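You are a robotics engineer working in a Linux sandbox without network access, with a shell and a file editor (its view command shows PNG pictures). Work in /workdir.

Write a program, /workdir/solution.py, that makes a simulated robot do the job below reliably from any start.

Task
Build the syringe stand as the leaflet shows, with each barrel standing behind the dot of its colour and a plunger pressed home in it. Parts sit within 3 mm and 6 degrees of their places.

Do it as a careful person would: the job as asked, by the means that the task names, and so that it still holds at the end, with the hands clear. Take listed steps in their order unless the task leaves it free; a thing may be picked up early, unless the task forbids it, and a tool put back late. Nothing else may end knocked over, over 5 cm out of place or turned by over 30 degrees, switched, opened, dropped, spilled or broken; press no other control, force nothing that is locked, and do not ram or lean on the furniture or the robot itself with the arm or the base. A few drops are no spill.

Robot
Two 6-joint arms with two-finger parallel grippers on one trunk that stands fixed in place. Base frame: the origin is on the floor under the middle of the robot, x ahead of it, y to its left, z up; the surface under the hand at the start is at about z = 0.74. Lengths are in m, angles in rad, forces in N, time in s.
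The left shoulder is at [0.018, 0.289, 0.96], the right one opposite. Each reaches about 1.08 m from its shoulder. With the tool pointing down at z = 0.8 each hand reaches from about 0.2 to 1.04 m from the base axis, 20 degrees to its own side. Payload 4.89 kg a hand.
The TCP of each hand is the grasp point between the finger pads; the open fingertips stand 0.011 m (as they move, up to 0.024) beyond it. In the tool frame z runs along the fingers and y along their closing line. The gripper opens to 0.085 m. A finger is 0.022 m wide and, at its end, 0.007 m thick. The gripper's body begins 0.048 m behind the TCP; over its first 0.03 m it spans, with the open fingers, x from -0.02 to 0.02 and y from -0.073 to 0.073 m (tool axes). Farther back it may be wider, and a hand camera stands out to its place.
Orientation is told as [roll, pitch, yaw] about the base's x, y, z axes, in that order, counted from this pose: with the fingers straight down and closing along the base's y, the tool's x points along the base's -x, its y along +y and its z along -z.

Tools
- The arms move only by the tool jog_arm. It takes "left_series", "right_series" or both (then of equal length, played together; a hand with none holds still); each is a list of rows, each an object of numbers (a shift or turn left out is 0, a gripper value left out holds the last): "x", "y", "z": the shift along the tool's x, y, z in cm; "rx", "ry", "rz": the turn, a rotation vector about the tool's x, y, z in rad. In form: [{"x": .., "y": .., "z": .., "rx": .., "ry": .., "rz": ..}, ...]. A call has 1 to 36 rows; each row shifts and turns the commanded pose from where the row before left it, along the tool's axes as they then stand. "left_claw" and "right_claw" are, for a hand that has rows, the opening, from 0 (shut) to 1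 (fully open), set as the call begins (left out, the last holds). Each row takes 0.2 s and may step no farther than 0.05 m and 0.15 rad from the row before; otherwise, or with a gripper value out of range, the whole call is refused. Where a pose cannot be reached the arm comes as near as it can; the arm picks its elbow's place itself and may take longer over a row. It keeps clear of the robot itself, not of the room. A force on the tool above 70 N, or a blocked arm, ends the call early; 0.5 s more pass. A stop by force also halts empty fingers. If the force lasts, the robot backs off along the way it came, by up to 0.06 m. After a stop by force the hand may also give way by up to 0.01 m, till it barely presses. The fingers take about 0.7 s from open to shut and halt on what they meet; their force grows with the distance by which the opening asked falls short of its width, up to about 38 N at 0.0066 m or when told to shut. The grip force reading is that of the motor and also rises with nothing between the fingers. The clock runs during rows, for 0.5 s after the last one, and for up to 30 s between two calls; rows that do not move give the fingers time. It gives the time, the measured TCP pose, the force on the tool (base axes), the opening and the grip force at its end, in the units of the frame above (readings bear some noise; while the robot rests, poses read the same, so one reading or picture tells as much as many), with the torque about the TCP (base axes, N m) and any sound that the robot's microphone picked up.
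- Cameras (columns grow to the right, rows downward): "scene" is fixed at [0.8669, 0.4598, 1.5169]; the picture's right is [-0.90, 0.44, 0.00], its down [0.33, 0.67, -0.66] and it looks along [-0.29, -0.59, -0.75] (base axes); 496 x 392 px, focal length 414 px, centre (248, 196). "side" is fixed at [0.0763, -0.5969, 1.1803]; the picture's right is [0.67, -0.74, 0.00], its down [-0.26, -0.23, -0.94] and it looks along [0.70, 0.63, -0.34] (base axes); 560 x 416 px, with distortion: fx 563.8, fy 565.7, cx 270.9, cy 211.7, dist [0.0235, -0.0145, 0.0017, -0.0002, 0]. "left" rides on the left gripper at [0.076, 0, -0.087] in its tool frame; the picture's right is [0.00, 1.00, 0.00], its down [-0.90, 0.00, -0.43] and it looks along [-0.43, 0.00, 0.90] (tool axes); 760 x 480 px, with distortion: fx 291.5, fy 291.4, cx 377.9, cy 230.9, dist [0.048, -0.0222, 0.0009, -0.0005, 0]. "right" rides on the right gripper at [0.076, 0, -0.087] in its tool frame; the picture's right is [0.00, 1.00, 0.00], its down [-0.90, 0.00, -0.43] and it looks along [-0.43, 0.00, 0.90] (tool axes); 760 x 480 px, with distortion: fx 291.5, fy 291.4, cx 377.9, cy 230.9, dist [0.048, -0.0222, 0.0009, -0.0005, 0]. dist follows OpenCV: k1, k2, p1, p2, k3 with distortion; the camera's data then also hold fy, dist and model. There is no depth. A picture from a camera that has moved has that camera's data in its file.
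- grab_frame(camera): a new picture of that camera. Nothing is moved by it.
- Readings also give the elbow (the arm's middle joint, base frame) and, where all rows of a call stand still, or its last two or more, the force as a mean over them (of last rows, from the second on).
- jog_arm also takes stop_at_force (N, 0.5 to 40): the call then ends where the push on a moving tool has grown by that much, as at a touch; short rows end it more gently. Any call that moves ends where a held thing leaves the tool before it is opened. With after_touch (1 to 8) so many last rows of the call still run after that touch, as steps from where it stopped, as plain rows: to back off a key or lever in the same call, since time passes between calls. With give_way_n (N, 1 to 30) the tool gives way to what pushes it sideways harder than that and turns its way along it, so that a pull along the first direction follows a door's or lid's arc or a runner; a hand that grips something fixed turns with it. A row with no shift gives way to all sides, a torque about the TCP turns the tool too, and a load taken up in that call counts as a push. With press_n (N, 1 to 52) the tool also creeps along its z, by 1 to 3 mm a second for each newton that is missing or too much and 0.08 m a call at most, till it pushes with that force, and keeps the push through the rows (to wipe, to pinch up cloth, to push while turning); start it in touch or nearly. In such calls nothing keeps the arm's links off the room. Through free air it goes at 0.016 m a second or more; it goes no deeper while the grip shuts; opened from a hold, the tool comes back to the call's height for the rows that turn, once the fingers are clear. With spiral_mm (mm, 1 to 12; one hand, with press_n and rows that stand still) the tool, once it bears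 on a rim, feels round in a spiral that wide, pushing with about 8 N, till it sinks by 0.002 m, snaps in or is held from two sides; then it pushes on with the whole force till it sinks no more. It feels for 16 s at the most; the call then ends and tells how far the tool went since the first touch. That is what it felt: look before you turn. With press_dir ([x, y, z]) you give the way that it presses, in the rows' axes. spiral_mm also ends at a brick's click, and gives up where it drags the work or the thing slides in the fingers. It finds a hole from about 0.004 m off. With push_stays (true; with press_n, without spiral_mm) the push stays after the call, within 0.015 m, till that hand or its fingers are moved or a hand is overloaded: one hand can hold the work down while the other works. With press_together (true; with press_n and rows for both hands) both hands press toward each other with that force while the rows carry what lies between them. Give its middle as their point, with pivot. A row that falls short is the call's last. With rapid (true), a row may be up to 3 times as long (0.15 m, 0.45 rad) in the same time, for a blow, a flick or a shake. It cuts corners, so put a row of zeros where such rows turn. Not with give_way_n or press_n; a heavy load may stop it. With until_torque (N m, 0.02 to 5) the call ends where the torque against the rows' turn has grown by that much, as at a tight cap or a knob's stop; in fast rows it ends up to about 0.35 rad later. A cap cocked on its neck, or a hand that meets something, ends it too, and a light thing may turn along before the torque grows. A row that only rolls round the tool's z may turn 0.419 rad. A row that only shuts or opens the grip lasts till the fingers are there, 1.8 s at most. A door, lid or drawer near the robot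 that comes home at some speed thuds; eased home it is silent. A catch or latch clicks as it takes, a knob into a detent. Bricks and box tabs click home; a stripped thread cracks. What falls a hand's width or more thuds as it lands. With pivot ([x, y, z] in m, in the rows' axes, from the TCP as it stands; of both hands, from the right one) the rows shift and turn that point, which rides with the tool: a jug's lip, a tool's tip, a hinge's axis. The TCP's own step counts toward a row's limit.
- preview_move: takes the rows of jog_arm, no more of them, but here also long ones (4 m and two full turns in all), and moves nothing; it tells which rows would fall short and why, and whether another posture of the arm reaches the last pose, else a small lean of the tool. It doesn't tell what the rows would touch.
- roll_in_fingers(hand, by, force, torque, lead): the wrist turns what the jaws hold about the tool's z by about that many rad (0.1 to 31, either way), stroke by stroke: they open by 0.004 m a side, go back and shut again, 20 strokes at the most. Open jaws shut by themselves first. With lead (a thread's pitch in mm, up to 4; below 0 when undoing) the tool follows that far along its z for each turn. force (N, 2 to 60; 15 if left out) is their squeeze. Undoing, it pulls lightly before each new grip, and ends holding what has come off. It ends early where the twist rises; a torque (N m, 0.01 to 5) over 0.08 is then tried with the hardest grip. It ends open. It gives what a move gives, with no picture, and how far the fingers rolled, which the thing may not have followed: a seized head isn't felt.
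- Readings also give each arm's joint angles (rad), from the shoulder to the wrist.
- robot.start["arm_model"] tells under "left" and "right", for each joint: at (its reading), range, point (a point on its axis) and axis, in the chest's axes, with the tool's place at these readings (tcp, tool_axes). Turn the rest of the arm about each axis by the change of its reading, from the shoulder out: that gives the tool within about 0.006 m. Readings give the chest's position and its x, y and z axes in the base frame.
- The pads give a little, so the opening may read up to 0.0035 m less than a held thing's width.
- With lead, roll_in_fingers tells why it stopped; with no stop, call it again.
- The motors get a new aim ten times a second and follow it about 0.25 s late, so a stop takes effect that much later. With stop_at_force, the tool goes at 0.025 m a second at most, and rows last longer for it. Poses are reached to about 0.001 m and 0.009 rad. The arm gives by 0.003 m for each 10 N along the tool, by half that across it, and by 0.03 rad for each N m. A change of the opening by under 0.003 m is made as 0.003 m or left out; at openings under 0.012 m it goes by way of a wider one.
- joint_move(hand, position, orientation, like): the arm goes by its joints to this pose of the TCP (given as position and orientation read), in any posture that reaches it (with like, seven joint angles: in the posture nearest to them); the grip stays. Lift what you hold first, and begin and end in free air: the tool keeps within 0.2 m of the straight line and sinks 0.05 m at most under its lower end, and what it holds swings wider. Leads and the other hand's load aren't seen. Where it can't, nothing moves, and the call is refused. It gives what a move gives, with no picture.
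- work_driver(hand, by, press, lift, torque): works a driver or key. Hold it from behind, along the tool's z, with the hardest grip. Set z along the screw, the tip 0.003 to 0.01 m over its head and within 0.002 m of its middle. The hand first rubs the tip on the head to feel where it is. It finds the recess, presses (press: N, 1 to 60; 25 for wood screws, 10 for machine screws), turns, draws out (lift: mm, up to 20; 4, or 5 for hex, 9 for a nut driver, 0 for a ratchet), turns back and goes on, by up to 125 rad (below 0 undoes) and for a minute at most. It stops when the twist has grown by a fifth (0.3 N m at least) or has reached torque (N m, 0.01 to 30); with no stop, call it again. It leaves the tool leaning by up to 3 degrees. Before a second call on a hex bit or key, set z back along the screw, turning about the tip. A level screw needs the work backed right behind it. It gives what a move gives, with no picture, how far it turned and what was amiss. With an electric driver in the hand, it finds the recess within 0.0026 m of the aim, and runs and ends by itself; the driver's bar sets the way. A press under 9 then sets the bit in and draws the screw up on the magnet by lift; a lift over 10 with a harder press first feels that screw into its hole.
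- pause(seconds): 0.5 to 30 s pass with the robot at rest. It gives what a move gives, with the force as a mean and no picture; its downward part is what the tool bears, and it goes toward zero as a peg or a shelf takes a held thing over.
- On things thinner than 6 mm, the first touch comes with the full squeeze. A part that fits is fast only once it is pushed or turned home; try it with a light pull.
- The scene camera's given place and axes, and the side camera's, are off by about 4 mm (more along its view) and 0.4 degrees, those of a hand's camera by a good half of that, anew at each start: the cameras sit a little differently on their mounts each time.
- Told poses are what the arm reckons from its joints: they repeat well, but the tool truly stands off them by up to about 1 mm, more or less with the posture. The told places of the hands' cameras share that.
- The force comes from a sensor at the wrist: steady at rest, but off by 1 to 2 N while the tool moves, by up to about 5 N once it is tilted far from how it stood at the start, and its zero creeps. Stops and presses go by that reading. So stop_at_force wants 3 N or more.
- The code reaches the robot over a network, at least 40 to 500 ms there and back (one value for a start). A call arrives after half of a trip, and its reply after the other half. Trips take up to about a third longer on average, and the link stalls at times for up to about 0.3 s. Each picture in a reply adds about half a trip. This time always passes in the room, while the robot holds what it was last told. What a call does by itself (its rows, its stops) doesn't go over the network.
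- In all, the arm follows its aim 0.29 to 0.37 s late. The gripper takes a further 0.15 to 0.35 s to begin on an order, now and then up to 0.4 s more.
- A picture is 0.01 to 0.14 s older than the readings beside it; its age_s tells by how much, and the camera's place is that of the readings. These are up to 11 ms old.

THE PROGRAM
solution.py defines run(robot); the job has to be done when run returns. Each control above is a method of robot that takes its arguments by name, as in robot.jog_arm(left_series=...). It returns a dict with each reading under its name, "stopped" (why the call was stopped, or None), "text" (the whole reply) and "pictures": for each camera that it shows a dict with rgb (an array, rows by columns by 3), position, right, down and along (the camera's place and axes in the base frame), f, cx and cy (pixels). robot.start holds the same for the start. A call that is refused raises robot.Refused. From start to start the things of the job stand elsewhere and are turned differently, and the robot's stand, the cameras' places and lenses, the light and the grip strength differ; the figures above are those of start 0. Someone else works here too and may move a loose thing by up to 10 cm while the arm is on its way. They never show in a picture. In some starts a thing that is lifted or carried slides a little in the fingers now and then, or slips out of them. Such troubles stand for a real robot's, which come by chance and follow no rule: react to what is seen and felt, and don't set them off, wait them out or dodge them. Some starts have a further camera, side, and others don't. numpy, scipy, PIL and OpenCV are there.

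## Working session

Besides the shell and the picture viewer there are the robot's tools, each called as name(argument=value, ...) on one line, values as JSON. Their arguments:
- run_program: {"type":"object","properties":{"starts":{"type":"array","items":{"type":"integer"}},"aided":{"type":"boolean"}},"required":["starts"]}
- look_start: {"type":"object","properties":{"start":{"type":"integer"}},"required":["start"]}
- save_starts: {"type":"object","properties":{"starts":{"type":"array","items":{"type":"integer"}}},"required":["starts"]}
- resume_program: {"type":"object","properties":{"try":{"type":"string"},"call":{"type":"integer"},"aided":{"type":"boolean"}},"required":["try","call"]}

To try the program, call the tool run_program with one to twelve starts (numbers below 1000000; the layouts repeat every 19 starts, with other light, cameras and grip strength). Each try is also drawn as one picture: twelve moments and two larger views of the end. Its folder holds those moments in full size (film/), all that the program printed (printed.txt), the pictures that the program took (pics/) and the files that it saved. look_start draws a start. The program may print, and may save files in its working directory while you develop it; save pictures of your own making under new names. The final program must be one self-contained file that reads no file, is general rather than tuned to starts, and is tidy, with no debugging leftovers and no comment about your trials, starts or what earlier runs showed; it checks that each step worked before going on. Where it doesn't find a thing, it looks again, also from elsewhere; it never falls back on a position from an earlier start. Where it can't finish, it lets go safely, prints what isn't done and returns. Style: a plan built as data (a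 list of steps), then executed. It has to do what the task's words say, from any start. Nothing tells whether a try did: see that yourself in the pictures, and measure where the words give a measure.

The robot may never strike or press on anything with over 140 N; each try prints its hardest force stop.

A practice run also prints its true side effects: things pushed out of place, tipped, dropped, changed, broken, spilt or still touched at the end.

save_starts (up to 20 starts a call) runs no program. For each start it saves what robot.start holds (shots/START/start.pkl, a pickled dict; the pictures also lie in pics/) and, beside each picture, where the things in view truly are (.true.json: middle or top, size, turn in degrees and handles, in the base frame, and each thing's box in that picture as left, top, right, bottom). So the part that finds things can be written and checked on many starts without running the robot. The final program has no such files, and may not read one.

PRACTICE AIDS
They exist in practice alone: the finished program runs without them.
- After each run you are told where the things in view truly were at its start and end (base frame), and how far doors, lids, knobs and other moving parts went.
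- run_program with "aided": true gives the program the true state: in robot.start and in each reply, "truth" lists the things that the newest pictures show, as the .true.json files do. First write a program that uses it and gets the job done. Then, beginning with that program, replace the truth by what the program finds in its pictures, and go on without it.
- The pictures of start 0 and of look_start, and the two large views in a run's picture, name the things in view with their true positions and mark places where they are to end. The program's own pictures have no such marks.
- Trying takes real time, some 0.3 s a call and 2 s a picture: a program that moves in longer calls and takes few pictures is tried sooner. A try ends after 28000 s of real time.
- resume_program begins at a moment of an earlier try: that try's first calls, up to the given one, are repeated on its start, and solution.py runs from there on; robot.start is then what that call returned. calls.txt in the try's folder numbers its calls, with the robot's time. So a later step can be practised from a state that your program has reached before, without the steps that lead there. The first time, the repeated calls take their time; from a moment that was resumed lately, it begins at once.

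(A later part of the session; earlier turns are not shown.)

```bash
cd /workdir; cat dev/src/30_planning.py dev/src/40_camera.py dev/src/45_fit.py
```

```text
# ---------------------------------------------------------------------------------------------------- room and reach

MIN_REACH, MIN_GAP = 0.012, 0.002
APPROACH = 0.045                    # the last stretch to a part, along the fingers
HOVER = 0.008                       # of a part's foot over the hole that it goes into
# How far a part is lifted to be free of a block; how high over its seat its foot meets the first hole.
DRAW_OUT = {"post": 0.018, "rail": 0.02, "barrel": 0.037, "plunger": 0.04}
ENTRY = {"post": 0.010, "rail": 0.0095, "barrel": 0.081, "plunger": 0.082}
JAW_PLAY = {"post": 0.014, "rail": 0.016, "barrel": 0.011, "plunger": 0.013}
TIP_GRIPS = ((2.0, 65, 0.0205), (2.1, 60, 0.0215), (2.2, 70, 0.020), (2.4, 55, 0.0225))     # cost, tilt, point ahead


class Room:
    """Tells how much room a hand has among some things, between two side bounds and beside the other arm's rods."""

    def __init__(self, things, sides, rods):
        self.points = np.vstack([carry(t.pose, skin(t.kind)) for t in things] + [np.zeros((0, 3))])
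        self.sides, self.rods = sides, rods

    def gap(self, pose, opening, load=()):
        solids = hand_solids(round(opening, 3))
        local = (self.points - pose[:3, 3]) @ pose[:3, :3]
        near = local[(np.abs(local) < (0.17, 0.12, 0.3)).all(axis=1) & (local[:, 2] < 0.17)]
        gap = box_gap(near, load) if load else np.inf
        near = near[(near[:, 2] < 0.06) & (near[:, 0] < 0.13)]
        near[:, 1] = np.abs(near[:, 1])
        return min(gap, box_gap(near, solids), lowest(pose, solids + list(load)) - TABLE + 0.001)

    def arm_gap(self, pose, links):
        """The room of wrist and forearm, less the margin that they need beyond the hand's."""
        gap = min(min(z - TABLE, y - self.sides[0], self.sides[1] - y) - radius for *ends, radius in links for _, y, z in ends)
        for start, end, radius in links if len(self.points) else ():
            gap = min(gap, rod_gap(self.points, start, end) - radius)
        own = [(np.linspace(start, end, 8), radius) for start, end, radius in links + [(pose[:3, 3], links[0][0], 0.07)]]
        for (points, thickness), (start, end, radius) in itertools.product(own, self.rods):
            gap = min(gap, rod_gap(points, start, end) - radius - thickness)
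        return gap - 0.012

    def margins(self, arm, stations, load=()):
        """The least room and the least reach to spare over stations (pose, opening)."""
        postures = [arm.posture(pose) for pose, _ in stations]
        reach = min(spare for spare, _ in postures)
        if reach < 0:
            return -1.0, reach
        gap = np.inf
        for pose, opening in stations:
            gap = min(gap, self.gap(pose, opening, load)) if gap > 0 else gap
        for (pose, _), (_, links) in zip(stations, postures):
            gap = min(gap, self.arm_gap(pose, links)) if gap > 0 else gap
        return gap, reach


def risk(gap, reach):
    if gap < MIN_GAP or reach < MIN_REACH:
        return np.inf
    return 3 * np.exp(-(gap - MIN_GAP) / 0.0025) + 2 * np.exp(-(reach - MIN_REACH) / 0.015)


# ---------------------------------------------------------------------------------------------------- grips

@lru_cache(None)
def plain_grips(kind):
    """Grips as (cost, tool pose in the part's frame at heading zero), cheapest first. Barrels and plungers are taken by
    their shafts, with the hand leaning so that the fingers pass under the flange or thumb disc. The dear grips, with
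    the very fingertips, are for parts that lie flat."""
    if kind == "rail":
        grips = [(cost + abs(tilt) / 40 + abs(x) / 0.06, aimed((x, 0, 0.005), tilt * DEG, 0, ahead + slope * abs(tilt)))
                 for cost, ahead, slope in ((0, 0.015, 0.00007), (2, 0.020, 0.00018))
                 for tilt in (0, -15, 15, -30, 30, -40) for x in (0, -0.023, 0.023, -0.046, 0.046)]
        return sorted(grips, key=lambda grip: grip[0])
    tilts, best, ahead = ((10, 20, 30, 40), 30, 0.010) if kind == "post" else ((35, 40, 45, 50, 55), 48, 0.012)
    options = sorted((abs(tilt - best) / 30, tilt, ahead) for tilt in tilts) + list(TIP_GRIPS)
    return [(cost, aimed((0, 0, grip_height(kind, tilt * DEG)), tilt * DEG, 0, ahead)) for cost, tilt, ahead in options]


@lru_cache(None)
def carrying_grips(kind):
    """Grips that serve only to move a lying part to where it is easier to take."""
    if kind == "rail":
        return plain_grips(kind)
    return sorted(((abs(tilt - 90) / 30 + abs(share - 0.6) + 300 * (ahead - 0.018),
                    aimed((0, 0, share * LENGTH[kind]), tilt * DEG, 0, ahead + 0.0001 * abs(tilt - 90)) @ level(0, 0, 0, flip))
                   for tilt in (90, 70, 110) for share in (0.4, 0.6, 0.75) for ahead in (0.018, 0.021) for flip in (0, np.pi)),
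                  key=lambda grip: grip[0])


def turning_grips():
    """Grips as (cost, tool pose, width) on a barrel in the stand: from above across its flange, else on its shaft."""
    return ([(abs(tilt) / 40, aimed((0, 0, LENGTH["barrel"] - 0.001), tilt * DEG, turn, 0.012), FLANGE_WIDTH)
             for tilt in range(-45, 46, 15) for turn in (0, np.pi)]
            + [(cost, level(0, 0, 0, turn * DEG) @ grip, GRIP_WIDTH["barrel"])
               for cost, grip in plain_grips("barrel")[-len(TIP_GRIPS):] for turn in range(0, 360, 15)])


def grip_height(kind, tilt):
    if kind == "post":
        return 0.035
    overhang = {"barrel": 0.0123, "plunger": 0.0101}[kind]
    return LENGTH[kind] - 0.0025 - (0.011 / np.cos(tilt) + overhang) / np.tan(tilt)


def release_height(kind, grip):
    """How far over its seat a part is let go, so that the fingers stay off the rail or the flange below."""
    floor = {"barrel": ENTRY["barrel"], "plunger": ENTRY["plunger"]}.get(kind)
    if floor is None:
        return 0.0
    return max(0.0, floor + 0.004 - lowest(grip, hand_solids(round(GRIP_WIDTH[kind], 3))[:1]))


def pick_stations(kind, tool):
    wide, shut = GRIP_WIDTH[kind] + JAW_PLAY[kind], GRIP_WIDTH[kind]
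    return ([(tool, wide), (tool, shut)] + [(backed(tool, APPROACH * k / 4), wide) for k in (1, 2, 3, 4)]
            + [(raised(tool, 0.015), shut), (raised(tool, 0.03), shut), (raised(backed(tool, APPROACH), 0.025), wide),
               (raised(tool, max(0.06, CLEAR_HEIGHT - TABLE - 0.1)), shut)])


def way_out(kind, tool):
    """How the opened hand leaves a part. From a barrel it goes level, so that the flange rides down the fingers."""
    if kind != "barrel":
        return [backed(tool, APPROACH)]
    back = -tool[:3, 2] * (1, 1, 0)
    clear = shifted(tool, 0.028 * back / np.linalg.norm(back))
    return [clear, backed(clear, 0.025)]


def place_stations(kind, seat, grip):
    wide, shut = GRIP_WIDTH[kind] + JAW_PLAY[kind] * 0.7, GRIP_WIDTH[kind]
    tool = raised(seat @ grip, release_height(kind, grip))
    return ([(tool, wide), (tool, shut), (raised(tool, 0.015), shut)]
            + [(pose, wide) for pose in along([tool] + way_out(kind, tool), 0.015, 0.1)]
            + [(raised(seat @ grip, ENTRY[kind] + HOVER + 0.012), shut)])


def seat_turns(kind):
    """The turns about its axis at which a part sits as the leaflet shows."""
    return (0.0, np.pi) if kind in ("rail", "barrel") else np.arange(0, 360, 15) * DEG


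def placing_risk(arm, room, kind, seat, grip):
    """The best (cost, turn of the seat) for building in a part that is held so."""
    best = (np.inf, 0.0)
    options = [(heading_cost(arm, seat @ level(0, 0, 0, turn) @ grip, kind), turn) for turn in seat_turns(kind)]
    for cost, turn in sorted(options):
        if cost < best[0]:
            stations = place_stations(kind, seat @ level(0, 0, 0, turn), grip)
            best = min(best, (cost + risk(*room.margins(arm, stations)), turn))
    return best


def heading_cost(arm, tool, kind):
    """Against a twisted wrist, and against one that crosses to the other arm's side."""
    out = tool[:3, 3] - arm.shoulder
    twist = abs(wrap(tool_angles(tool)[2] - np.arctan2(out[1], out[0]) / 2))
    crossing = max(0, -np.sign(arm.shoulder[1]) * backed(tool, arm.tool)[1, 3] - 0.03)
    return (0.3 if kind == "rail" else 0.8) * twist ** 2 + 60 * crossing ** 2 + 4 * (twist > (150 if kind == "rail" else 95) * DEG)


def choose_grip(hands, room, part, seat, whim=lambda: 0):
    """The best hand and grip for taking the part and, if a seat is given, for building it in there."""
    kind, best = part.kind, (np.inf, None, None)
    turns = (0.0, np.pi) if kind == "rail" else np.arange(0, 360, 15 if kind != "barrel" else 7.5) * DEG
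    if kind != "rail" and lean_of(part.pose) > 45 * DEG:
        turns = np.arctan2(-part.pose[2, 1], -part.pose[2, 0]) + np.array([0, -10, 10, -20, 20, -32, 32]) * DEG
    for (cost, plain), hand in itertools.product(carrying_grips(kind) if seat is None else plain_grips(kind), hands):
        placing = 0 if seat is None else None
        cost += 2 * abs(part.pose[1, 3] - hand.arm.shoulder[1]) * (kind != "rail")
        for turn in turns:
            grip = level(0, 0, 0, turn) @ plain
            total = cost + heading_cost(hand.arm, part.pose @ grip, kind) + whim()
            if total < best[0]:
                total += risk(*room.margins(hand.arm, pick_stations(kind, part.pose @ grip)))
            if total < best[0]:
                if placing is None or seat is not None and kind in ("rail", "barrel"):
                    placing = placing_risk(hand.arm, room, kind, seat, grip)[0]
                if total + placing < best[0]:
                    best = (total + placing, hand, grip)
    return best[1:]


# ---------------------------------------------------------------------------------------------------- pictures

# Colours as tones (see View.tones) less those of the table, which cancels the light: the middle and the width of each.
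TONES = {
    "table": ((0, 0, 0), (0.07, 0.05, 0.6)),
    "base": ((-0.14, -0.55, -0.25), (0.11, 0.17, 0.4)),
    "block": ((-0.41, -0.03, -0.4), (0.09, 0.06, 0.35)),
    "rail": ((0.1, -0.75, -1.25), (0.17, 0.3, 0.4)),
    "leaflet": ((-0.31, -0.11, 0.1), (0.07, 0.06, 0.35)),
    "post": ((0.2, -0.95, -1.3), (0.18, 0.38, 0.55)),
    "plunger": ((-0.3, -0.04, -0.15), (0.1, 0.07, 0.6)),
    "red": ((1.5, -0.1, -1.2), (0.5, 0.4, 0.7)),
    "yellow": ((-0.08, -1.8, -0.6), (0.15, 0.5, 0.45)),
    "green": ((-1.5, -0.45, -1.0), (0.55, 0.25, 0.6)),
    "blue": ((-0.35, 1.45, -1.2), (0.6, 0.5, 0.7)),
}


def camera_pose(picture):
    axes = np.column_stack([picture["right"], picture["down"], picture["along"]])
    return frame(picture["position"], Rotation.from_matrix(axes).as_matrix())


def first_hit(eye, rays, solids, swell=0.0):
    """For each ray from the eye, the multiple of it at which it first meets one of the solids."""
    nearest = np.full(len(rays), np.inf)
    for solid in solids:
        half = np.maximum(solid.half + swell, 1e-4)
        start = (eye - solid.pose[:3, 3]) @ solid.pose[:3, :3] / half
        along = rays @ solid.pose[:3, :3] / half + 1e-9
        enter, leave = (-np.sign(along) - start) / along, (np.sign(along) - start) / along
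        if solid.round:
            a, b = (along[:, :2] ** 2).sum(axis=1), along[:, :2] @ start[:2]
            root = np.sqrt(np.maximum(b ** 2 - a * (start[:2] @ start[:2] - 1), 0))
            enter[:, :2], leave[:, :2] = ((-b - root) / a)[:, None], ((-b + root) / a)[:, None]
        enter, leave = enter.max(axis=1), leave.min(axis=1)
        nearest = np.where((enter < leave) & (enter > 0), np.minimum(nearest, enter), nearest)
    return nearest


class View:
    """A picture from a hand camera, freed of distortion, with the parts of the robot that may show in it."""

    def __init__(self, picture, hand, robot_solids):
        self.hand, self.told, self.robot_solids = hand, camera_pose(picture), robot_solids
        self.correction = np.eye(4)
        self.focal = np.array([picture["f"], picture.get("fy", picture["f"])])
        self.centre = np.array([picture["cx"], picture["cy"]]) - 0.5
        self.size = np.array(picture["rgb"].shape[1::-1])
        lens = np.array([[self.focal[0], 0, self.centre[0]], [0, self.focal[1], self.centre[1]], [0, 0, 1]])
        maps = cv2.initUndistortRectifyMap(lens, np.array(picture.get("dist", np.zeros(5)), float), None, lens,
                                           tuple(map(int, self.size)), cv2.CV_32FC1)
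        self.rgb = cv2.remap(np.float32(picture["rgb"]), *maps, cv2.INTER_CUBIC, borderMode=cv2.BORDER_REPLICATE)

    @property
    def pose(self):
        return self.correction @ self.told @ self.hand.mount_error

    @property
    def eye(self):
        return self.pose[:3, 3]

    @cached_property
    def tones(self):
        """For each pixel the logarithms of red over green, of blue over green and of the brightness."""
        logs = np.log(cv2.GaussianBlur(self.rgb, (0, 0), 0.8).clip(0) + 6)
        return np.dstack([logs[..., 0] - logs[..., 1], logs[..., 2] - logs[..., 1], logs.mean(axis=2)])

    def likeness(self, colour, pixels):
        """From 0 to 1: how well the pixels agree with a colour."""
        middle, width = np.float32(TONES[colour])
        offset = (look_up(self.tones, pixels) - self.hand.table_tone - middle) / width
        return 1 / (1 + ((offset ** 2).sum(axis=-1) / 4) ** 3)

    def project(self, points):
        local = carry(inverse(self.pose), points)
        return local[..., :2] / np.maximum(local[..., 2:], 1e-3) * self.focal + self.centre

    def inside(self, pixels):
        return ((pixels >= 6) & (pixels <= self.size - 7)).all(axis=-1)

    def sees(self, points, solids):
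        """Which of the points lie in the picture, hidden neither by the solids nor by the robot."""
        rays = points - self.eye
        return (self.inside(self.project(points)) & (first_hit(self.eye, rays, solids, -0.0003) > 0.998)
                & (first_hit(self.eye, rays, self.robot_solids, 0.0005) > 1))

    def covered(self, solids):
        """A picture, at a quarter of the size, that is 1 where the solids or the robot show."""
        pixels = np.dstack(np.meshgrid(*(np.arange(0, n, 4) for n in self.size)))
        rays = np.dstack([(pixels - self.centre) / self.focal, np.ones(pixels.shape[:2])]) @ self.pose[:3, :3].T
        hits = first_hit(self.eye, rays.reshape(-1, 3), solids + self.robot_solids, 0.002)
        return np.float32(np.isfinite(hits).reshape(pixels.shape[:2]))


def look_up(image, pixels):
    """The image's values at the pixels, for an array of pixels of any shape."""
    flat = np.float32(pixels).reshape(-1, 2)
    padded = np.resize(flat, (len(flat) // 1000 + 1, 1000, 2))
    values = cv2.remap(image, padded, None, cv2.INTER_LINEAR, borderMode=cv2.BORDER_REPLICATE)
    return values.reshape(-1, *image.shape[2:])[:len(flat)].reshape(*pixels.shape[:-1], *image.shape[2:])


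# ---------------------------------------------------------------------------------------------------- fitting edges

RODS = ("post", "barrel", "plunger")
CLEAR_EDGE = 0.08                   # change of colour per pixel, as a share of the brightness
MODEL_ERROR = 0.0004
MOUNT_SPREAD = np.array([0.003] * 3 + [0.3 * DEG] * 3)


def circle(centre, radius, across):
    turns = np.linspace(0, 2 * np.pi, max(12, int((radius + across) / 0.0006)), endpoint=False)
    cos, sin = np.cos(turns), np.sin(turns)
    return np.c_[radius * cos, across * sin, 0 * cos] + centre, np.c_[-radius * sin, across * cos, 0 * cos]


def line(start, end, step):
    count = max(1, int(np.linalg.norm(end - start) / step))
    return start + np.outer((np.arange(count) + 0.5) / count, end - start), np.tile(end - start, (count, 1))


@lru_cache(None)
def creases(kind):
    """Points on the fixed edges of a thing, and their directions. Edges that lie in the table's shade are left out."""
    edges = [circle((x, y, z), radius, radius) for x, y, z, radius in RINGS.get(kind, ())]
    for solid in SOLIDS[kind]:
        a, b, c = solid.half
        if solid.round:
            edges += [circle(carry(solid.pose, (0, 0, z)), a * k, b * k) for z, k in ((-c, 1), (c, solid.flare))]
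            continue
        corners = carry(solid.pose, np.array(list(itertools.product((-a, a), (-b, b), (-c, c)))))
        for first, second in itertools.combinations(range(8), 2):
            start, end = corners[first], corners[second]
            shaded = kind in ("base", "block", "rest") and max(start[2], end[2]) < 0.001
            if first ^ second in (1, 2, 4) and np.linalg.norm(end - start) > 0.007 and not shaded:
                edges.append(line(start, end, 0.012 if kind == "leaflet" else 0.004))
    return tuple(np.vstack(column) for column in zip(*edges))


def outline(thing, eye):
    """The edges that the thing shows to the eye, were nothing in the way. Of round parts only the silhouette counts."""
    local_eye, edges = carry(inverse(thing.pose), eye), [creases(thing.kind)]
    for solid in SOLIDS[thing.kind]:
        radius, _, half = solid.half
        if solid.round and half > 0.002:
            for side in (-1, 1):
                turn = np.arctan2(local_eye[1], local_eye[0]) + side * np.arccos(min(1, radius / np.hypot(*local_eye[:2])))
                out = radius * np.array([np.cos(turn), np.sin(turn), 0])
                edges.append(line(*carry(solid.pose, [out - half * UP, out * solid.flare + half * UP]), 0.003))
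    points, directions = (np.vstack(column) for column in zip(*edges))
    if thing.kind in RODS:
        across = np.cross(points - local_eye, directions)
        across *= 0.0008 / np.linalg.norm(across, axis=1, keepdims=True)
        free = [np.isinf(first_hit(local_eye, points + k * across - local_eye, SOLIDS[thing.kind])) for k in (-1, 1)]
        points, directions = points[free[0] | free[1]], directions[free[0] | free[1]]
    return carry(thing.pose, points), directions @ thing.pose[:3, :3].T


def edge_samples(view, group, scene, offsets):
    """For the visible edge points of a group of things: the points, how their pixels move across the edge when they
    move in space, and the change of colour at these offsets (pixels) across the edge."""
    points, directions = (np.vstack(column) for column in zip(*(outline(thing, view.eye) for thing in group)))
    seen = view.sees(points, [solid for thing in scene for solid in thing.solids])
    points, directions = points[seen], directions[seen]
    pixels = view.project(points)
    motion = np.stack([view.project(points + 1e-5 * axis) - pixels for axis in np.eye(3)], axis=2) / 1e-5
    along = np.einsum("npk,nk->np", motion, directions)
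    along /= np.linalg.norm(along, axis=1, keepdims=True) + 1e-12
    across = along[:, ::-1] * (-1, 1)
    spots = pixels[:, None] + np.r_[offsets[0] - [1, 0.5], offsets, offsets[-1] + [0.5, 1]][:, None] * across[:, None]
    colours = sum(look_up(view.rgb, spots + k * along[:, None]) for k in (-1, 0, 1)) / 3
    change = np.linalg.norm(colours[:, 4:] - colours[:, :-4], axis=2) / 2
    brightness = colours.mean(axis=2)
    return points, np.einsum("np,npk->nk", across, motion), change, change / (brightness[:, 2:-2] + 25)


def leverage(points, slopes, pivot):
    """How far the edge pixels move for each of the six motions about the pivot."""
    return np.hstack([slopes @ pivot[:3, :3], np.cross(points - pivot[:3, 3], slopes) @ pivot[:3, :3]])


def nearest_edges(change, contrast, offsets):
    """The offset and the contrast of the edge that each point most likely belongs to."""
    peak = (change[:, 1:-1] >= change[:, :-2]) & (change[:, 1:-1] > change[:, 2:])
    merit = peak * np.minimum(contrast[:, 1:-1], 2 * CLEAR_EDGE) * np.exp(-(offsets[1:-1] / offsets[-1]) ** 2)
    rows, best = np.arange(len(change)), merit.argmax(axis=1) + 1
    before, at, after = (change[rows, best + k] for k in (-1, 0, 1))
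    fine = np.clip((after - before) / (2 * (2 * at - before - after) + 1e-9), -0.5, 0.5)
    return offsets[best] + 0.5 * fine, contrast[rows, best] * peak.any(axis=1)


def fit(views, group, scene, pivot, spread, calibrate=False):
    """Moves the first thing of the group, with all that rides on it, until the group's edges lie on those of the
    pictures. The spread tells how far it may be off in each motion about the pivot. With calibrate the camera's seat
    on the hand is fitted too. Gives the share of the edges that were found, lengthwise or crosswise, whichever is less."""
    thing, hand, first_pose = group[0], views[0].hand, group[0].pose
    spread = np.r_[spread, MOUNT_SPREAD] if calibrate else np.array(spread)
    moved, chance = np.zeros(len(spread)), np.random.default_rng(0)
    for reach, scatter in ((20, 1.0), (8, 0.3), (3.5, 0), (2.5, 0), (2, 0), (2, 0)):
        offsets = np.arange(-reach, reach + 0.1, 0.5)
        samples = [edge_samples(view, group, scene, offsets) for view in views]
        here = pivot @ nudge(moved[:6])
        lever = np.vstack([np.hstack([leverage(points, slopes, here), -leverage(points, slopes, view.pose)])
                           for view, (points, slopes, _, _) in zip(views, samples)])[:, :len(spread)] * spread
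        slopes, change, contrast = (np.vstack([sample[k] for sample in samples]) for k in (1, 2, 3))
        if len(lever) < 12:
            return 0.0
        prior = moved / np.maximum(spread, 1e-12)
        if scatter:
            trials = chance.normal(size=(3000, len(spread))) * scatter * chance.uniform(0, 1.3, (3000, 1))
            merit = cv2.GaussianBlur(np.float32(np.minimum(contrast / CLEAR_EDGE, 1.5)), (0, 0), 3 * scatter + 1, sigmaY=0.01)
            columns = np.clip(np.rint(2 * (trials @ lever.T + reach)), 0, len(offsets) - 1).astype(int)
            scores = merit[np.arange(len(lever)), columns].mean(axis=1) - 0.003 * ((trials + prior) ** 2).sum(axis=1)
            step = trials[scores.argmax()]
        else:
            found, clearness = nearest_edges(change, contrast, offsets)
            step, tolerance = np.zeros(len(spread)), np.hypot(0.9, MODEL_ERROR * np.linalg.norm(slopes, axis=1))
            for _ in range(5):
                outlying = 1 + ((found - lever @ step) / (0.25 * reach * tolerance)) ** 2
                weighted = lever.T * (np.minimum(clearness / CLEAR_EDGE, 1) / outlying / tolerance) ** 2
                step = np.linalg.solve(weighted @ lever + np.eye(len(spread)), weighted @ found - prior)
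        moved += step * spread
        thing.put(pivot @ nudge(moved[:6]) @ inverse(pivot) @ first_pose, thing.holder)
        if calibrate:
            hand.mount_error = nudge(moved[6:])
    matched = (np.abs(found - lever @ step) < tolerance) & (clearness > CLEAR_EDGE / 2)
    if thing.kind in RODS:
        return matched.mean()
    weights = (slopes @ thing.pose[:3, :2] / tolerance[:, None]) ** 2
    return (matched @ weights / (weights.sum(axis=0) + 5 * weights.max())).min()
```

```bash
cd /workdir; cat dev/src/50_search.py dev/src/60_hand.py
```

```text
# ---------------------------------------------------------------------------------------------------- searching by colour

FOUND = 0.25                        # the least merit of a thing that is truly there
CELL = 0.003
GROUND = np.dstack(np.meshgrid(np.arange(0.3, 1.2, CELL), np.arange(-0.78, 0.78, CELL)))
# What a standing thing shows from above: the length, width and height of that face.
FACES = {"base": (0.26, 0.085, SLAB), "block": (0.095, 0.145, SLAB), "leaflet": (0.42, 0.03, 0.0),
         "rest": (0.254, 0.034, REST_HEIGHT + 0.010)}
# The coloured length of a loose part: points along it, its half width, and the height of its middle in the part's frame.
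SPINES = {"post": (np.linspace(-0.026, 0.026, 7), 0.009, 0.0305), "barrel": (np.linspace(-0.039, 0.039, 9), 0.0085, 0.072),
          "plunger": (np.linspace(-0.046, 0.046, 9), 0.0065, 0.050),
          "rail": (np.array([-0.122, -0.092, -0.046, 0, 0.046, 0.092, 0.122]), 0.017, 0.005)}
LOOKS_LIKE = {"post": ("post", "rail"), "rail": ("post", "rail"), "barrel": (), "plunger": ("plunger", "block")}


def table_tone(view):
    """Most of what lies before the robot is bare table."""
    points = grid(spaced(0.55, 0.9, 0.01), spaced(-0.4, 0.4, 0.01), [TABLE])
    return np.median(look_up(view.tones, view.project(points[view.sees(points, [])])), axis=0)


def colour_picture(view, colour, without):
    """Where the picture shows the colour, leaving out the robot and some things; and what is left of the picture."""
    pixels = np.dstack(np.meshgrid(*map(np.arange, view.size)))
    covered = view.covered([solid for thing in without for solid in thing.solids])
    left = np.float32(view.inside(pixels) & (look_up(covered, pixels / 4) == 0))
    return left * view.likeness(colour, pixels), left


def ground_map(views, colour, height, known):
    """A map from above of where the pictures show the colour at this height, leaving out the known things."""
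    points = np.dstack([GROUND, np.full(GROUND.shape[:2], TABLE + height)])
    total, count = sum(np.array([look_up(image, view.project(points)) for image in colour_picture(view, colour, known)])
                       for view in views)
    return total / np.maximum(count, 1)


def table_top(views):
    """The cells of the map that lie on the table."""
    bare = cv2.morphologyEx(np.uint8(ground_map(views, "table", 0, []) > 0.6), cv2.MORPH_OPEN, np.ones((5, 5)))
    outlines = cv2.findContours(bare, cv2.RETR_EXTERNAL, cv2.CHAIN_APPROX_SIMPLE)[0]
    return cv2.fillConvexPoly(0 * bare, cv2.convexHull(max(outlines, key=cv2.contourArea)), 1)


def face_template(kind, yaw):
    """Counts the colour inside a rectangle for it, and the colour in a rim round it against it."""
    length, width, _ = FACES[kind]
    reach = np.ceil(np.hypot(length + 0.024, width + 0.024) / 2 / CELL)
    x, y = np.meshgrid(*[np.arange(-reach, reach + 1) * CELL] * 2)
    along, across = x * np.cos(yaw) + y * np.sin(yaw), x * np.sin(yaw) - y * np.cos(yaw)
    beyond = np.maximum(abs(along) - length / 2, abs(across) - width / 2)
    inner = np.clip(0.5 - beyond / CELL, 0, 1)
    rim = np.clip(0.5 - (beyond - 0.012) / CELL, 0, 1) - inner
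    if kind == "leaflet":           # it rises from this strip and hides what is behind
        rim = 3 * rim * (across < 0)
    return np.float32(inner / inner.sum() - rim / max(rim.sum(), inner.sum()))


def likely_poses(views, thing, known, area):
    """The few poses at which a thing that stands on the table may be, each also turned by a half turn."""
    length, width, height = FACES[thing.kind]
    ground = cv2.morphologyEx(ground_map(views, thing.tone, height, known), cv2.MORPH_CLOSE, np.ones((7, 7)))
    yaws = np.arange(0, np.pi, 0.012 / max(length, width))
    scores = np.array([cv2.filter2D(ground, -1, face_template(thing.kind, yaw), borderType=cv2.BORDER_CONSTANT) for yaw in yaws])
    best, poses = scores.max(axis=0) * area, []
    while len(poses) < 6 and best.max() > 0.15:
        row, column = np.unravel_index(best.argmax(), best.shape)
        for yaw in yaws[scores[:, row, column].argmax()] + np.array([0, np.pi]):
            poses.append(level(*GROUND[row, column], TABLE, yaw) @ frame((0, -width / 2 * (thing.kind == "leaflet"), 0)))
        best[np.linalg.norm(GROUND - GROUND[row, column], axis=2) < length / 3] = 0
    return poses


def likely_line(views, part, known, places):
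    """The middle and the direction of the line at which a loose part's colour stands out most, and how much it does.
    It may lie or lean in any way over one of the places (x, y). Random lines are drawn, and the best bred on."""
    spine, radius, _ = SPINES[part.kind]
    alike = [thing for thing in known if thing.kind in LOOKS_LIKE[part.kind] + ("leaflet",)]
    pictures = [cv2.GaussianBlur(colour_picture(view, part.tone, alike)[0], (0, 0), 2) for view in views]
    chance, count = np.random.default_rng(0), 40000

    def colour(points):
        return np.array([look_up(picture, view.project(at)) for view, picture, at in zip(views, pictures, points)])

    def merit(middles, directions):
        points = middles[:, None] + spine[:, None] * directions[:, None]
        flanks = np.array([np.cross(directions, middles - view.eye) for view in views])[:, :, None]
        flanks *= (radius + 0.008) / np.linalg.norm(flanks, axis=3, keepdims=True)
        contrast = colour([points] * len(views)) - (colour(points + flanks) + colour(points - flanks)) / 2
        return contrast.mean(axis=(0, 2)) * (points[..., 2].min(axis=1) > TABLE + 0.003) - 0.3 * (middles[:, 2] - TABLE)

    middles = np.c_[places[chance.integers(len(places), size=count)], TABLE + 0.005 + chance.exponential(0.02, count)]
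    middles = middles[colour([middles] * len(views)).sum(axis=0).argsort()[-300:]]
    directions = 0 * middles
    for shift, turn in ((0.008, 1.0), (0.006, 0.2), (0.004, 0.1), (0.002, 0.05), (0.001, 0.02)):
        middles, directions = (np.repeat(old, 6000 // len(old), axis=0) for old in (middles, directions))
        middles += chance.normal(size=middles.shape) * shift
        directions += chance.normal(size=middles.shape) * turn * np.c_[np.ones((len(middles), 2)), chance.random(len(middles)) ** 2]
        directions /= np.linalg.norm(directions, axis=1, keepdims=True)
        merits = merit(middles, directions)
        best = merits.argsort()[-60:]
        middles, directions = middles[best], directions[best]
    return middles[-1], directions[-1], merits.max()


def pose_along(kind, middle, direction):
    """The pose of a loose part along a line; its broad side lies level."""
    across = np.cross(UP, direction) / np.linalg.norm(direction[:2])
    axes = (direction, across, np.cross(direction, across)) if kind == "rail" else (across, np.cross(direction, across), direction)
    return frame(middle, np.column_stack(axes)) @ frame(-SPINES[kind][2] * UP)


def colour_share(views, colour, points, scene):
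    """How well the colour shows at those of the points that are in sight."""
    solids = [solid for thing in scene for solid in thing.solids]
    shares = np.concatenate([view.likeness(colour, view.project(points))[view.sees(points, solids)] for view in views])
    return shares.sum() / (len(shares) + 1)


def grid(xs, ys, zs):
    return np.array(list(itertools.product(xs, ys, zs)))


@lru_cache(None)
def patches(kind):
    """Points on a thing at which its own colour shows."""
    if kind in RODS:
        low, high = {"post": (0.004, 0.028), "barrel": (0.032, 0.103), "plunger": (0.012, 0.088)}[kind]
        return grid([0], [0], spaced(low, high, 0.004))
    if kind == "leaflet":
        return carry(SOLIDS[kind][0].pose, grid(spaced(-0.2, 0.2, 0.02), [-0.002], (-0.138, 0.138)))
    if kind == "rest":
        return patches("rail") + REST_HEIGHT * UP
    a, b, c = SOLIDS[kind][0].half
    return grid(spaced(0.005 - a, a - 0.005, 0.015), (0.0045 - b, b - 0.0045), [2 * c])


def shows(views, thing, scene, colour=""):
    """How well the thing's colour shows where the thing is thought to be."""
    others = [other for other in scene if other.tone != thing.tone or apart(other.pose, thing.pose) > 0.015]
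    return colour_share(views, colour or thing.tone, carry(thing.pose, patches(thing.kind)), others)


def dot_colours(views, base, scene):
    """For each barrel hole and each colour, how well that colour shows in the hole's dot."""
    dots = [carry(base.pose, grid((x - 0.002, x + 0.002), (DOT_ROW - 0.002, DOT_ROW + 0.002), [SLAB])) for x in BARREL_HOLES]
    return np.array([[colour_share(views, colour, dot, scene) for colour in COLOURS] for dot in dots])


def best_match(table):
    """The colour for each row of the table, each colour used once, and the worst agreement."""
    order = max(itertools.permutations(range(4)), key=lambda order: table[range(4), order].sum())
    return [COLOURS[k] for k in order], table[range(4), order].min()


def on_table(millimetres, degrees):
    """The spread of a thing that stands on a level top."""
    return np.array([millimetres / 1000, millimetres / 1000, 0.001, 0, 0, degrees * DEG])


def search(views, group, known, area, facing=(0, 0)):
    """Puts the first thing of the group, which stands on the table, where the pictures show it best, if they do.
    Its y axis does not point against the facing."""
    thing, scene, found = group[0], group + known, [(FOUND, group[0].place)]
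    for pose in likely_poses(views, thing, known, area):
        if pose[:2, 1] @ facing >= 0:
            thing.place = pose
            fit(views, group, scene, thing.pose, on_table(12, 5))
            merit = fit(views, group, scene, thing.pose, on_table(4, 2)) * shows(views, thing, scene)
            if thing.kind == "base":
                merit *= 0.5 + 0.5 * dot_colours(views, thing, scene).max(axis=1).mean()
            found.append((merit, thing.place))
    merit, thing.place = max(found, key=lambda entry: entry[0])
    return merit > FOUND


# ---------------------------------------------------------------------------------------------------- moving a hand

class Setback(Exception):
    """Something did not go as planned; the work is taken up again from what is then seen."""


class Hand:
    """One arm with its gripper and camera. The rows of a call count from the commanded pose, so that is tracked."""

    def __init__(self, robot, side, readings):
        self.robot, self.side, self.readings = robot, side, readings
        self.sign = 1 if side == "left" else -1
        self.arm = Arm(robot.start["arm_model"][side], np.array(robot.start["chest position"]))
        self.pose = self.aim = self.told_pose()
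        self.mount = inverse(self.pose) @ camera_pose(robot.start["pictures"][side])
        self.mount_error = np.eye(4)
        self.middle = 0.0           # where the fingers meet along the tool's y, as the camera sees it
        self.other = self.load = self.table_tone = None
        self.sounds, self.slipped = [], False

    def told_pose(self):
        return tool_pose(self.readings[self.side + "_position"], self.readings[self.side + "_orientation"])

    @property
    def opening(self):
        return self.readings[self.side + "_opening"]

    @property
    def holds_load(self):
        return self.opening > 0.65 * GRIP_WIDTH[self.load.kind] and not self.slipped

    @property
    def load_solids(self):
        return placed_solids(self.load.kind, self.load.place) if self.load else []

    def rods(self, pose):
        """The whole arm at this tool pose as (start, end, radius), for the other hand to keep away from."""
        return self.arm.posture(pose)[1] + [(pose[:3, 3], backed(pose, self.arm.tool)[:3, 3], 0.07)]

    def solids(self, pose):
        """What the other hand's camera may see of this arm."""
        neck = [(backed(pose, 0.095)[:3, 3], backed(pose, self.arm.tool + 0.05)[:3, 3], 0.045),
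                (*carry(pose, [(0.03, 0, -0.115), (0.1, 0, -0.095)]), 0.02)]
        return gripper_solids(pose, self.opening) + [rod_solid(*rod) for rod in neck + self.arm.posture(pose)[1]]

    def look(self):
        picture = self.robot.grab_frame(camera=self.side)["pictures"][self.side]
        self.pose = camera_pose(picture) @ inverse(self.mount)
        view = View(picture, self, gripper_solids(self.pose, self.opening) + self.other.solids(self.other.pose))
        if self.table_tone is None:
            self.table_tone = table_tone(view)
        return view

    def follow(self, poses, opening=None, **options):
        """Plays one row for each pose; tells why the motion was stopped, if it was."""
        if opening is not None:
            options[self.side + "_claw"] = float(np.clip(opening / FULL_OPENING, 0, 1))
        for first in range(0, len(poses), 36):
            way = [self.aim] + poses[first:first + 36]
            steps = [inverse(a) @ b for a, b in zip(way, way[1:])]
            rows = [dict(zip(("x", "y", "z", "rx", "ry", "rz"),
                             [*map(float, step[:3, 3] * 100), *map(float, Rotation.from_matrix(step[:3, :3]).as_rotvec())]))
                    for step in steps]
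            try:
                reply = self.robot.jog_arm(**{self.side + "_series": rows}, **options)
            except self.robot.Refused as refusal:
                raise Setback(f"a move of the {self.side} hand was refused: {refusal}") from refusal
            self.readings.update(reply)
            self.sounds.append(str(reply.get("heard")))
            self.pose, stopped = self.told_pose(), reply["stopped"] or ""
            self.aim = self.pose if "measured one" in stopped else nearest_on_way(way, self.pose) if stopped else way[-1]
            self.slipped = "left the tool" in stopped
            if self.load and not self.holds_load:
                raise Setback(f"the {self.load.name} has slipped out")
            if stopped:
                return stopped
        return None

    def move(self, *goals, last=-UP, step=0.04, **options):
        """Goes through free air. The arm lands most exactly after short rows, so the way ends in such along `last`."""
        for _ in range(2):
            way = [self.aim]
            for goal in (*goals[:-1], shifted(goals[-1], -0.006 * last)):
                way += between(way[-1], goal, step, 0.14) + [goal]
            stopped = self.follow(way[1:-1] + between(way[-1], goals[-1], 0.003, 0.14) + [goals[-1]], **options)
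            distance, turn = apart(self.pose, self.aim), turn_between(self.pose, self.aim)
            self.aim, goals = frame(self.pose[:3, 3], (self.pose if turn > 0.012 else self.aim)[:3, :3]), goals[-1:]
            if stopped or distance > 0.02:
                break
            if distance < 0.004 and turn < 0.03:
                return
        raise Setback(f"the {self.side} hand did not get where it should: {stopped or 'it fell short'}")

    def feel(self, *goals, force, step=0.004):
        """Goes on until the push has grown by the force; tells whether it has."""
        return bool(self.follow(along([self.aim, *goals], step, 0.05), stop_at_force=force))

    def feel_round(self, force):
        """Presses what it holds downward and circles until it sinks into its hole."""
        self.follow([self.aim] * 3, press_n=force, spiral_mm=2, press_dir=[float(k) for k in -self.aim[2, :3]])
        self.aim = self.pose

    def jaws(self, opening):
        """Sets the opening and waits until the fingers are at rest."""
        self.follow([self.aim] * 4, opening)
        for _ in range(3):
            if abs(self.opening - opening) < 0.003 or self.readings[self.side + "_gripper_force"] > 12:
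                break
            self.follow([self.aim] * 2, opening)


def nearest_on_way(way, pose):
    """After a stop the commanded pose lies on the way, as far along as the tool got."""
    nearest = min([way[0]] + along(way, 0.0005, 0.01), key=lambda p: apart(p, pose) + 0.05 * turn_between(p, pose))
    return nearest if apart(nearest, pose) < 0.003 and turn_between(nearest, pose) < 0.03 else pose
```

```bash
cd /workdir; cat dev/src/70_workplace.py
```

```text
# ---------------------------------------------------------------------------------------------------- finding one's way

PARTS = ("post", "rail", "barrel", "plunger")
# Poses of the left hand, which the right one mirrors: position, tilt, heading.
PARKED = (((0.38, 0.36, 1.06), 0, 0), ((0.66, 0.42, 1.1), 0, -10), ((0.24, 0.42, 1.06), -10, 20))
OVERVIEWS = ((((0.46, 0.24, 1.13), 22, -8), ((0.62, 0.20, 1.13), 20, -25)),
             (((0.42, 0.38, 1.15), 28, -20), ((0.70, 0.30, 1.17), 10, -55)))
CALIBRATION = ((10, -10), (0, -70), (0, 60), (40, -25), (25, 20))


def mirrored(hand, position, tilt, heading):
    return tool_pose(np.multiply(position, (1, hand.sign, 1)), (0, -tilt * DEG, hand.sign * heading * DEG))


def kit():
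    """The things to be found, in groups: one that stands on the table, and what it bears."""
    groups = [[Thing(kind, np.eye(4))] for kind in ("base", "block", "block", "rest", "leaflet")]
    for block in groups[1:3]:
        block += [Thing(kind, level(*place), block[0]) for kind, *place in BLOCK_SLOTS]
    groups[3].append(Thing("rail", level(0, 0, REST_HEIGHT), groups[3][0]))
    return groups


class Workplace:
    """The two hands, what is known of the things, and the ways to move among them and to look at them."""

    def __init__(self, robot):
        readings = dict(robot.start)
        self.hands = left, right = [Hand(robot, side, readings) for side in ("left", "right")]
        left.other, right.other = right, left
        self.things, self.lost, self.holes = [], [], {}
        self.base = self.area = None
        self.sides, self.anchor = (-0.65, 0.65), np.eye(4)

    def all(self, *kinds):
        return [thing for thing in self.things if thing.kind in kinds]

    def group(self, thing):
        return [thing] + [other for other in self.things if other is not thing and other.rides_on(thing)]

    def room(self, *without, rods=()):
        return Room([thing for thing in self.things if thing not in without], self.sides, rods)

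    # ------------------------------------------------------------------------------------------------ getting about

    def lifted_clear(self, hand, pose, extra=0.0):
        low = lowest(pose, hand_solids(round(hand.opening, 3)) + hand.load_solids)
        return raised(pose, max(0, CLEAR_HEIGHT + extra - low))

    def route(self, hand, goal, other_at):
        """The corners of a free way to the goal, if there is one. Longer ways lead over the tops of the parts."""
        room = self.room(hand.load, rods=hand.other.rods(other_at))

        def gap(pose):
            spare, links = hand.arm.posture(pose)
            return min(room.gap(pose, hand.opening, hand.load_solids), room.arm_gap(pose, links)) if spare > 0.003 else -1

        def over(pose, extra, back):
            inward = (hand.arm.shoulder - pose[:3, 3]) * (1, 1, 0)
            return shifted(self.lifted_clear(hand, pose, extra), back * inward / np.linalg.norm(inward))

        ways = [[goal]] if apart(hand.aim, goal) < 0.03 else []
        ways += [[over(hand.aim, extra, back * (k & 1)), over(goal, extra, back * (k >> 1)), goal]
                 for extra in (0, 0.05, 0.14) for back, k in ((0, 0), (0.04, 1), (0.04, 2), (0.04, 3), (0.12, 3))]
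        ways += [[way[0], shifted(between(*way[:2], apart(*way[:2]) / 2 + 1e-4, 9)[0], (0, hand.sign * out, 0)), *way[1:]]
                 for out in (0.06, 0.14) for way in ways[-15::5]]
        first, last, best = gap(hand.aim), gap(goal), (-0.003, None)
        for way in ways if last > 0 else ():
            worst = np.inf
            for pose in along([hand.aim] + way, 0.012, 0.1):
                needed = min(0.012, first + apart(pose, hand.aim) / 8, last + apart(pose, goal) / 8)
                worst = min(worst, gap(pose) - needed)
                if worst < best[0]:
                    break
            if worst > -0.0005:
                return way
            best = max(best, (worst, way), key=lambda entry: entry[0])
        return best[1]

    def travel(self, hand, goal, last=-UP):
        """Takes the hand to the goal, and gently where that lies among the parts. An idle hand in the way goes aside."""
        other, way = hand.other, self.route(hand, goal, hand.other.aim)
        for place in (mirrored(other, *pose) for pose in PARKED if not other.load):
            if way is None and (aside := self.route(other, place, hand.aim)) and (way := self.route(hand, goal, place)):
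                other.move(*aside)
        if way is None:
            raise Setback(f"there is no free way for the {hand.side} hand")
        if len(way) > 1 and way[-2][2, 3] > goal[2, 3] + 0.01 and self.lifted_clear(hand, goal)[2, 3] > goal[2, 3]:
            hand.move(*way[:-1])
            hand.move(goal, last=last, step=0.005, stop_at_force=7)
        else:
            hand.move(*way, last=last)

    def park(self, hand):
        self.travel(hand, mirrored(hand, *PARKED[0]))

    def stand_off(self, hand, tool, point):
        """Takes the hand, turned like the tool pose, to where it is clear of the parts and its camera sees the point."""
        if hand.other.aim[2, 3] < 1.0 and not hand.other.load:
            self.park(hand.other)
        pose, (_, pitch, heading) = self.lifted_clear(hand, tool, 0.007), tool_angles(tool)
        ahead, eye = np.array([np.cos(heading), np.sin(heading), 0]), (pose @ hand.mount)[:3, 3]
        back = np.clip((eye[2] - point[2]) * np.tan(min(7 * DEG - pitch, 70 * DEG)) - (point - eye) @ ahead, 0, 0.1)
        room, inward = self.room(hand.load), (hand.arm.shoulder - point) * (1, 1, 0)
        if hand.load and hand.load.kind == "rail":      # it would hide what lies right under it
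            pose = shifted(pose, 0.075 * pose[:3, 1] * np.sign(pose[:3, 1] @ inward))
        for inset, share, lift in itertools.product((0, 0.03, 0.06, 0.1, 0.15, 0.2), (1, 0.5, 0), (0, 0.06, 0.12)):
            goal = shifted(pose, inset * inward - share * back * ahead + lift * UP)
            gap, reach = room.margins(hand.arm, [(goal, max(hand.opening, 0.05))], hand.load_solids)
            if gap > 0.01 and reach > 0.015:
                return self.travel(hand, goal)
        raise Setback(f"the {hand.side} hand has no place to look from")

    # ------------------------------------------------------------------------------------------------ looking round

    def overview(self, poses):
        views = []
        for pose, hand in itertools.product(poses, self.hands):
            if not hand.load:
                self.travel(hand, mirrored(hand, *pose))
                views.append(hand.look())
        return views

    def survey(self):
        """Finds all things and reads their colours."""
        views = []
        for hand in self.hands:
            hand.move(raised(hand.aim, max(0, 1.08 - hand.aim[2, 3])), last=UP)
        for poses in OVERVIEWS:
            self.things, missing = [], []
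            views += self.overview(poses)
            self.area = table_top(views)
            self.sides = GROUND[self.area > 0, 1].min() - 0.08, GROUND[self.area > 0, 1].max() + 0.08
            for group in kit():
                found = search(views, group, self.things, self.area, (group[0].kind == "leaflet", 0))
                (self.things if found else missing).extend(group)
            if not missing:
                break
        if any(thing.kind != "leaflet" for thing in missing):
            raise Setback(f"the {missing[0].name} was not found")
        self.base, barrels = self.things[0], self.all("barrel")
        colours, _ = best_match(np.array([[shows(views, barrel, self.things, c) for c in COLOURS] for barrel in barrels]))
        for barrel, colour in zip(barrels, colours):
            barrel.colour = colour
        close = [view for hand in self.hands for view in self.calibrate(hand)]
        colours, agreement = best_match(dot_colours(close, self.base, self.things))
        if agreement < 0.3:
            raise Setback("the dots on the base could not be read")
        self.holes = dict(zip(colours, BARREL_HOLES))
        for thing in self.all("block", "rest", "leaflet"):
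            fit(views, self.group(thing), self.things, thing.pose, on_table(4, 1))

    def calibrate(self, hand):
        """Finds how the camera sits on the hand, from pictures of the base taken from several sides."""
        views, middle = [], carry(self.base.pose, SLAB * UP)
        for tilt, heading in CALIBRATION:
            self.stand_off(hand, mirrored(hand, middle * (1, hand.sign, 1), tilt, heading), middle)
            views.append(hand.look())
        hand.mount_error = np.eye(4)
        fit(views, [self.base], self.things, self.base.pose, on_table(6, 2))
        fit(views, [self.base], self.things, self.base.pose, on_table(3, 1), calibrate=True)
        if min(fit([view], [self.base], self.things, self.base.pose, on_table(0.3, 0.1) / 3) for view in views) < 0.35:
            hand.mount_error = np.eye(4)
            raise Setback("the base did not stay where it was")
        return views

    def close_views(self, point):
        """Pictures of a spot from two sides, taken by the nearer free hand."""
        hand = min((hand for hand in self.hands if not hand.load), key=lambda hand: -hand.sign * point[1])
        views = []
        if hand.opening < 0.07:
            hand.jaws(FULL_OPENING)
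        for tilt, heading in ((25, 25), (5, -45)):
            self.stand_off(hand, mirrored(hand, point * (1, hand.sign, 1), tilt, heading), point)
            views.append(hand.look())
        return views

    def measure(self, views, thing, spread, pivot=None):
        """Measures anew where a thing is; tells whether the pictures show it about where it was."""
        place, group = thing.place, self.group(thing) if thing.kind == "block" else [thing]
        pivot = frame(thing.middle) if pivot is None else pivot
        found = fit(views, group, self.things, pivot, spread) * shows(views, thing, self.things) > FOUND
        thing.place = thing.place if found else place
        return found

    def measure_standing(self, views, part):
        """The same for a part that stands in a block or in the base, with the play that it has there."""
        lean, turn = 1.5 * DEG, {"barrel": 7 * DEG, "rail": 0.5 * DEG}.get(part.kind, 0)
        spread = (0.0007, 0.0007, 0.003 if part.holder is self.base else 0.0005, lean, lean / (3 if part.kind == "rail" else 1), turn)
        return self.measure(views, part, np.array(spread), part.pose @ frame(min(0.03, LENGTH[part.kind] / 2) * UP))

    def track(self, views, thing, spread=None):
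        if not (self.measure_standing(views, thing) if spread is None else self.measure(views, thing, spread)):
            if thing.kind in PARTS:
                self.lose(thing)
            raise Setback(f"the {thing.name} is not where it was")

    # ------------------------------------------------------------------------------------------------ finding again

    def lose(self, part):
        self.things.remove(part)
        self.lost.append(part)

    def take_stock(self):
        """Looks for what has been moved or dropped, from other places too if need be."""
        views = []
        for poses in OVERVIEWS:
            views += self.overview(poses)
            missing = [thing for thing in self.all("base", "block", "leaflet") if not self.find_again(views, thing)]
            for part in list(self.lost):
                self.seek(views, part)
            if not self.lost and all(thing.kind == "leaflet" for thing in missing):
                break

    def find_again(self, views, thing):
        group = self.group(thing)
        near = self.area * (np.linalg.norm(GROUND - thing.pose[:2, 3], axis=2) < 0.2)
        return (self.measure(views, thing, on_table(4, 1.5))
                or search(views, group, [other for other in self.things if other not in group], near, thing.pose[:2, 1]))

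    def seek(self, views, part):
        """Looks for a lost part where it last stood, then wherever its colour shows."""
        self.lost.remove(part)
        self.things.append(part)
        stands, part.stands = [(part.holder, part.place)] * (part.holder in self.all("base", "block")) + part.stands, []
        for holder, place in stands:
            part.holder, part.place = holder, place
            if shows(views, part, self.things) > FOUND:
                close = self.close_views(part.middle)
                if self.measure(close, part.holder, on_table(3, 1)) and self.measure_standing(close, part):
                    return
        known, places = [thing for thing in self.things if thing is not part], GROUND[self.area > 0]
        for _ in range(3):
            middle, _, contrast = likely_line(views, part, known, places)
            if contrast < 0.08:
                break
            close, found = self.close_views(middle), []
            near = np.linalg.norm(places - middle[:2], axis=1) < 0.04
            middle, direction, _ = likely_line(close, part, known, places[near])
            for sense in (1, -1):
                part.put(pose_along(part.kind, middle, sense * direction), None)
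                for spread in ((0.004, 4 * DEG), (0.0015, 2 * DEG)):
                    spread = np.repeat(spread, 3) * (1, 1, 1, 1, 1, 4 if part.kind == "barrel" else 1)
                    quality = fit(close, [part], self.things, frame(middle, part.pose[:3, :3]), spread)
                found.append((quality * shows(close, part, self.things), part.place))
            merit, part.place = max(found, key=lambda entry: entry[0])
            if merit > 1.3 * FOUND:
                return
            places = places[~near]
        self.lose(part)

    # ------------------------------------------------------------------------------------------------ two views

    def watch(self, hand, tool, seat):
        """Takes the idle hand to where its camera sees the seat from the side while this hand works there."""
        watcher, point = hand.other, np.r_[seat[:2, 3], TABLE + 0.11]
        room = self.room(hand.load, rods=[rod for pose in (hand.aim, tool, raised(tool, 0.09), self.lifted_clear(hand, tool))
                                          for rod in hand.rods(pose)])
        in_way = [solid for thing in self.things if thing is not hand.load for solid in thing.solids]
        in_way += hand.solids(raised(tool, 0.06))
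        sights = [carry(seat, grid([0], [0], spaced(0.04, 0.16, 0.01))), carry(self.base.pose, patches("base") + 0.002 * UP)]

        def cost(pose, least=0.02):
            eye, gaze = (pose @ watcher.mount)[:3, 3], backed(pose, -0.1)[:3, 3] - pose[:3, 3]
            gap, reach = room.margins(watcher.arm, [(pose, FULL_OPENING)])
            if gap < least or reach < least or turn_between(pose, watching(watcher, point, point - eye)) > 9 * DEG:
                return np.inf
            hidden = sum(np.mean(first_hit(eye, points - eye, in_way) < 1) for points in sights)
            return 1.5 * np.cos(np.arctan2(gaze[1], gaze[0]) - tool_angles(tool)[2]) ** 2 + hidden + 4 * np.linalg.norm(point - eye)

        options = [watching(watcher, point, distance * tool_pose((0, 0, 0), (0, -slant * DEG, heading * DEG))[:3, 2])
                   for distance in (0.33, 0.39, 0.47) for slant in (50, 38) for heading in range(-150, 151, 15)]
        staying = cost(watcher.aim) - 0.3
        for price, pose in sorted(((cost(pose), pose) for pose in options), key=lambda option: option[0]):
            if price >= staying:
                break
            if way := self.route(watcher, pose, hand.aim):
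                watcher.move(*way)
                break
        if np.isinf(cost(watcher.aim, 0.015)):
            raise Setback(f"the {watcher.side} hand has no place to watch from")
        if watcher.opening < 0.07:
            watcher.jaws(FULL_OPENING)

    def first_views(self, hand):
        """The hand measures the base. The arms disagree a little, so the watcher's picture is anchored on that."""
        own, side = hand.look(), hand.other.look()
        self.track([own], self.base, on_table(4, 1.5))
        measured = self.base.place
        try:
            self.track([side], self.base, on_table(2.5, 0.4) + (0, 0, 0.001, 0.1 * DEG, 0.1 * DEG, 0))
            self.anchor = side.correction = measured @ inverse(self.base.place)
        finally:
            self.base.place = measured
        return [own, side]

    def views(self, hand):
        """New pictures from both hands, the watcher's anchored as before."""
        own, side = hand.look(), hand.other.look()
        side.correction = self.anchor
        self.track([own, side], self.base, on_table(1.5, 0.5))
        return [own, side]

    def measure_load(self, hand, views):
        """Measures how the part lies between the fingers; it may have slid there or swung round the grip."""
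        part, held, found = hand.load, hand.load.pose, []
        across, axis = hand.pose[:3, 1], held[:3, 2]
        pivot = frame(backed(hand.pose, -0.012)[:3, 3],
                      Rotation.align_vectors([axis, across], [UP, (0, 1, 0)], (10, 1))[0].as_matrix())
        spread = np.array([0.002, 0.001, 0.003, 0.5 * DEG, 3 * DEG, (0.5 if part.kind == "rail" else 1.5) * DEG])
        near = [(0, 0), (0.005, 0), (0, -7), (0, 7)]
        far = [(0.002, swing * side) for swing in range(14, 64, 7) for side in (-1, 1)]
        if part.kind == "post":                         # held at its middle, it only slides
            spread[4], near, far = 0.7 * DEG, near[:2], [(0.01, 0), (0.015, 0), (0.02, 0)]
        for guesses in (near, far):
            for slide, swing in guesses:
                part.put(pivot @ nudge([0, 0, -slide, 0, swing * DEG, 0]) @ inverse(pivot) @ held, hand)
                fit(views, [part], self.things, pivot, spread * (2, 1, 2, 1, 1, 1))
                merit = fit(views, [part], self.things, pivot, spread / 2) * shows(views, part, self.things)
                found.append((merit * (1 if slide or swing else 1.1), part.place))
            merit, part.place = max(found, key=lambda entry: entry[0])
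            if merit > 2 * FOUND:
                break
        if merit < FOUND:
            part.put(held, hand)
            raise Setback(f"the {part.name} cannot be made out in the hand")
        hand.middle = (part.place[:3, 3] + part.place[:3, 2] * carry(inverse(part.pose), pivot[:3, 3])[2])[1]


def watching(hand, point, sight):
    """The tool pose at which the hand's camera sees the point along the line of sight, well clear of the fingers."""
    tool = tool_pose((0, 0, 0), (0, 10 * DEG - np.arctan2(np.hypot(*sight[:2]), -sight[2]), np.arctan2(sight[1], sight[0])))
    return shifted(tool, point - sight - (tool @ hand.mount)[:3, 3])
```

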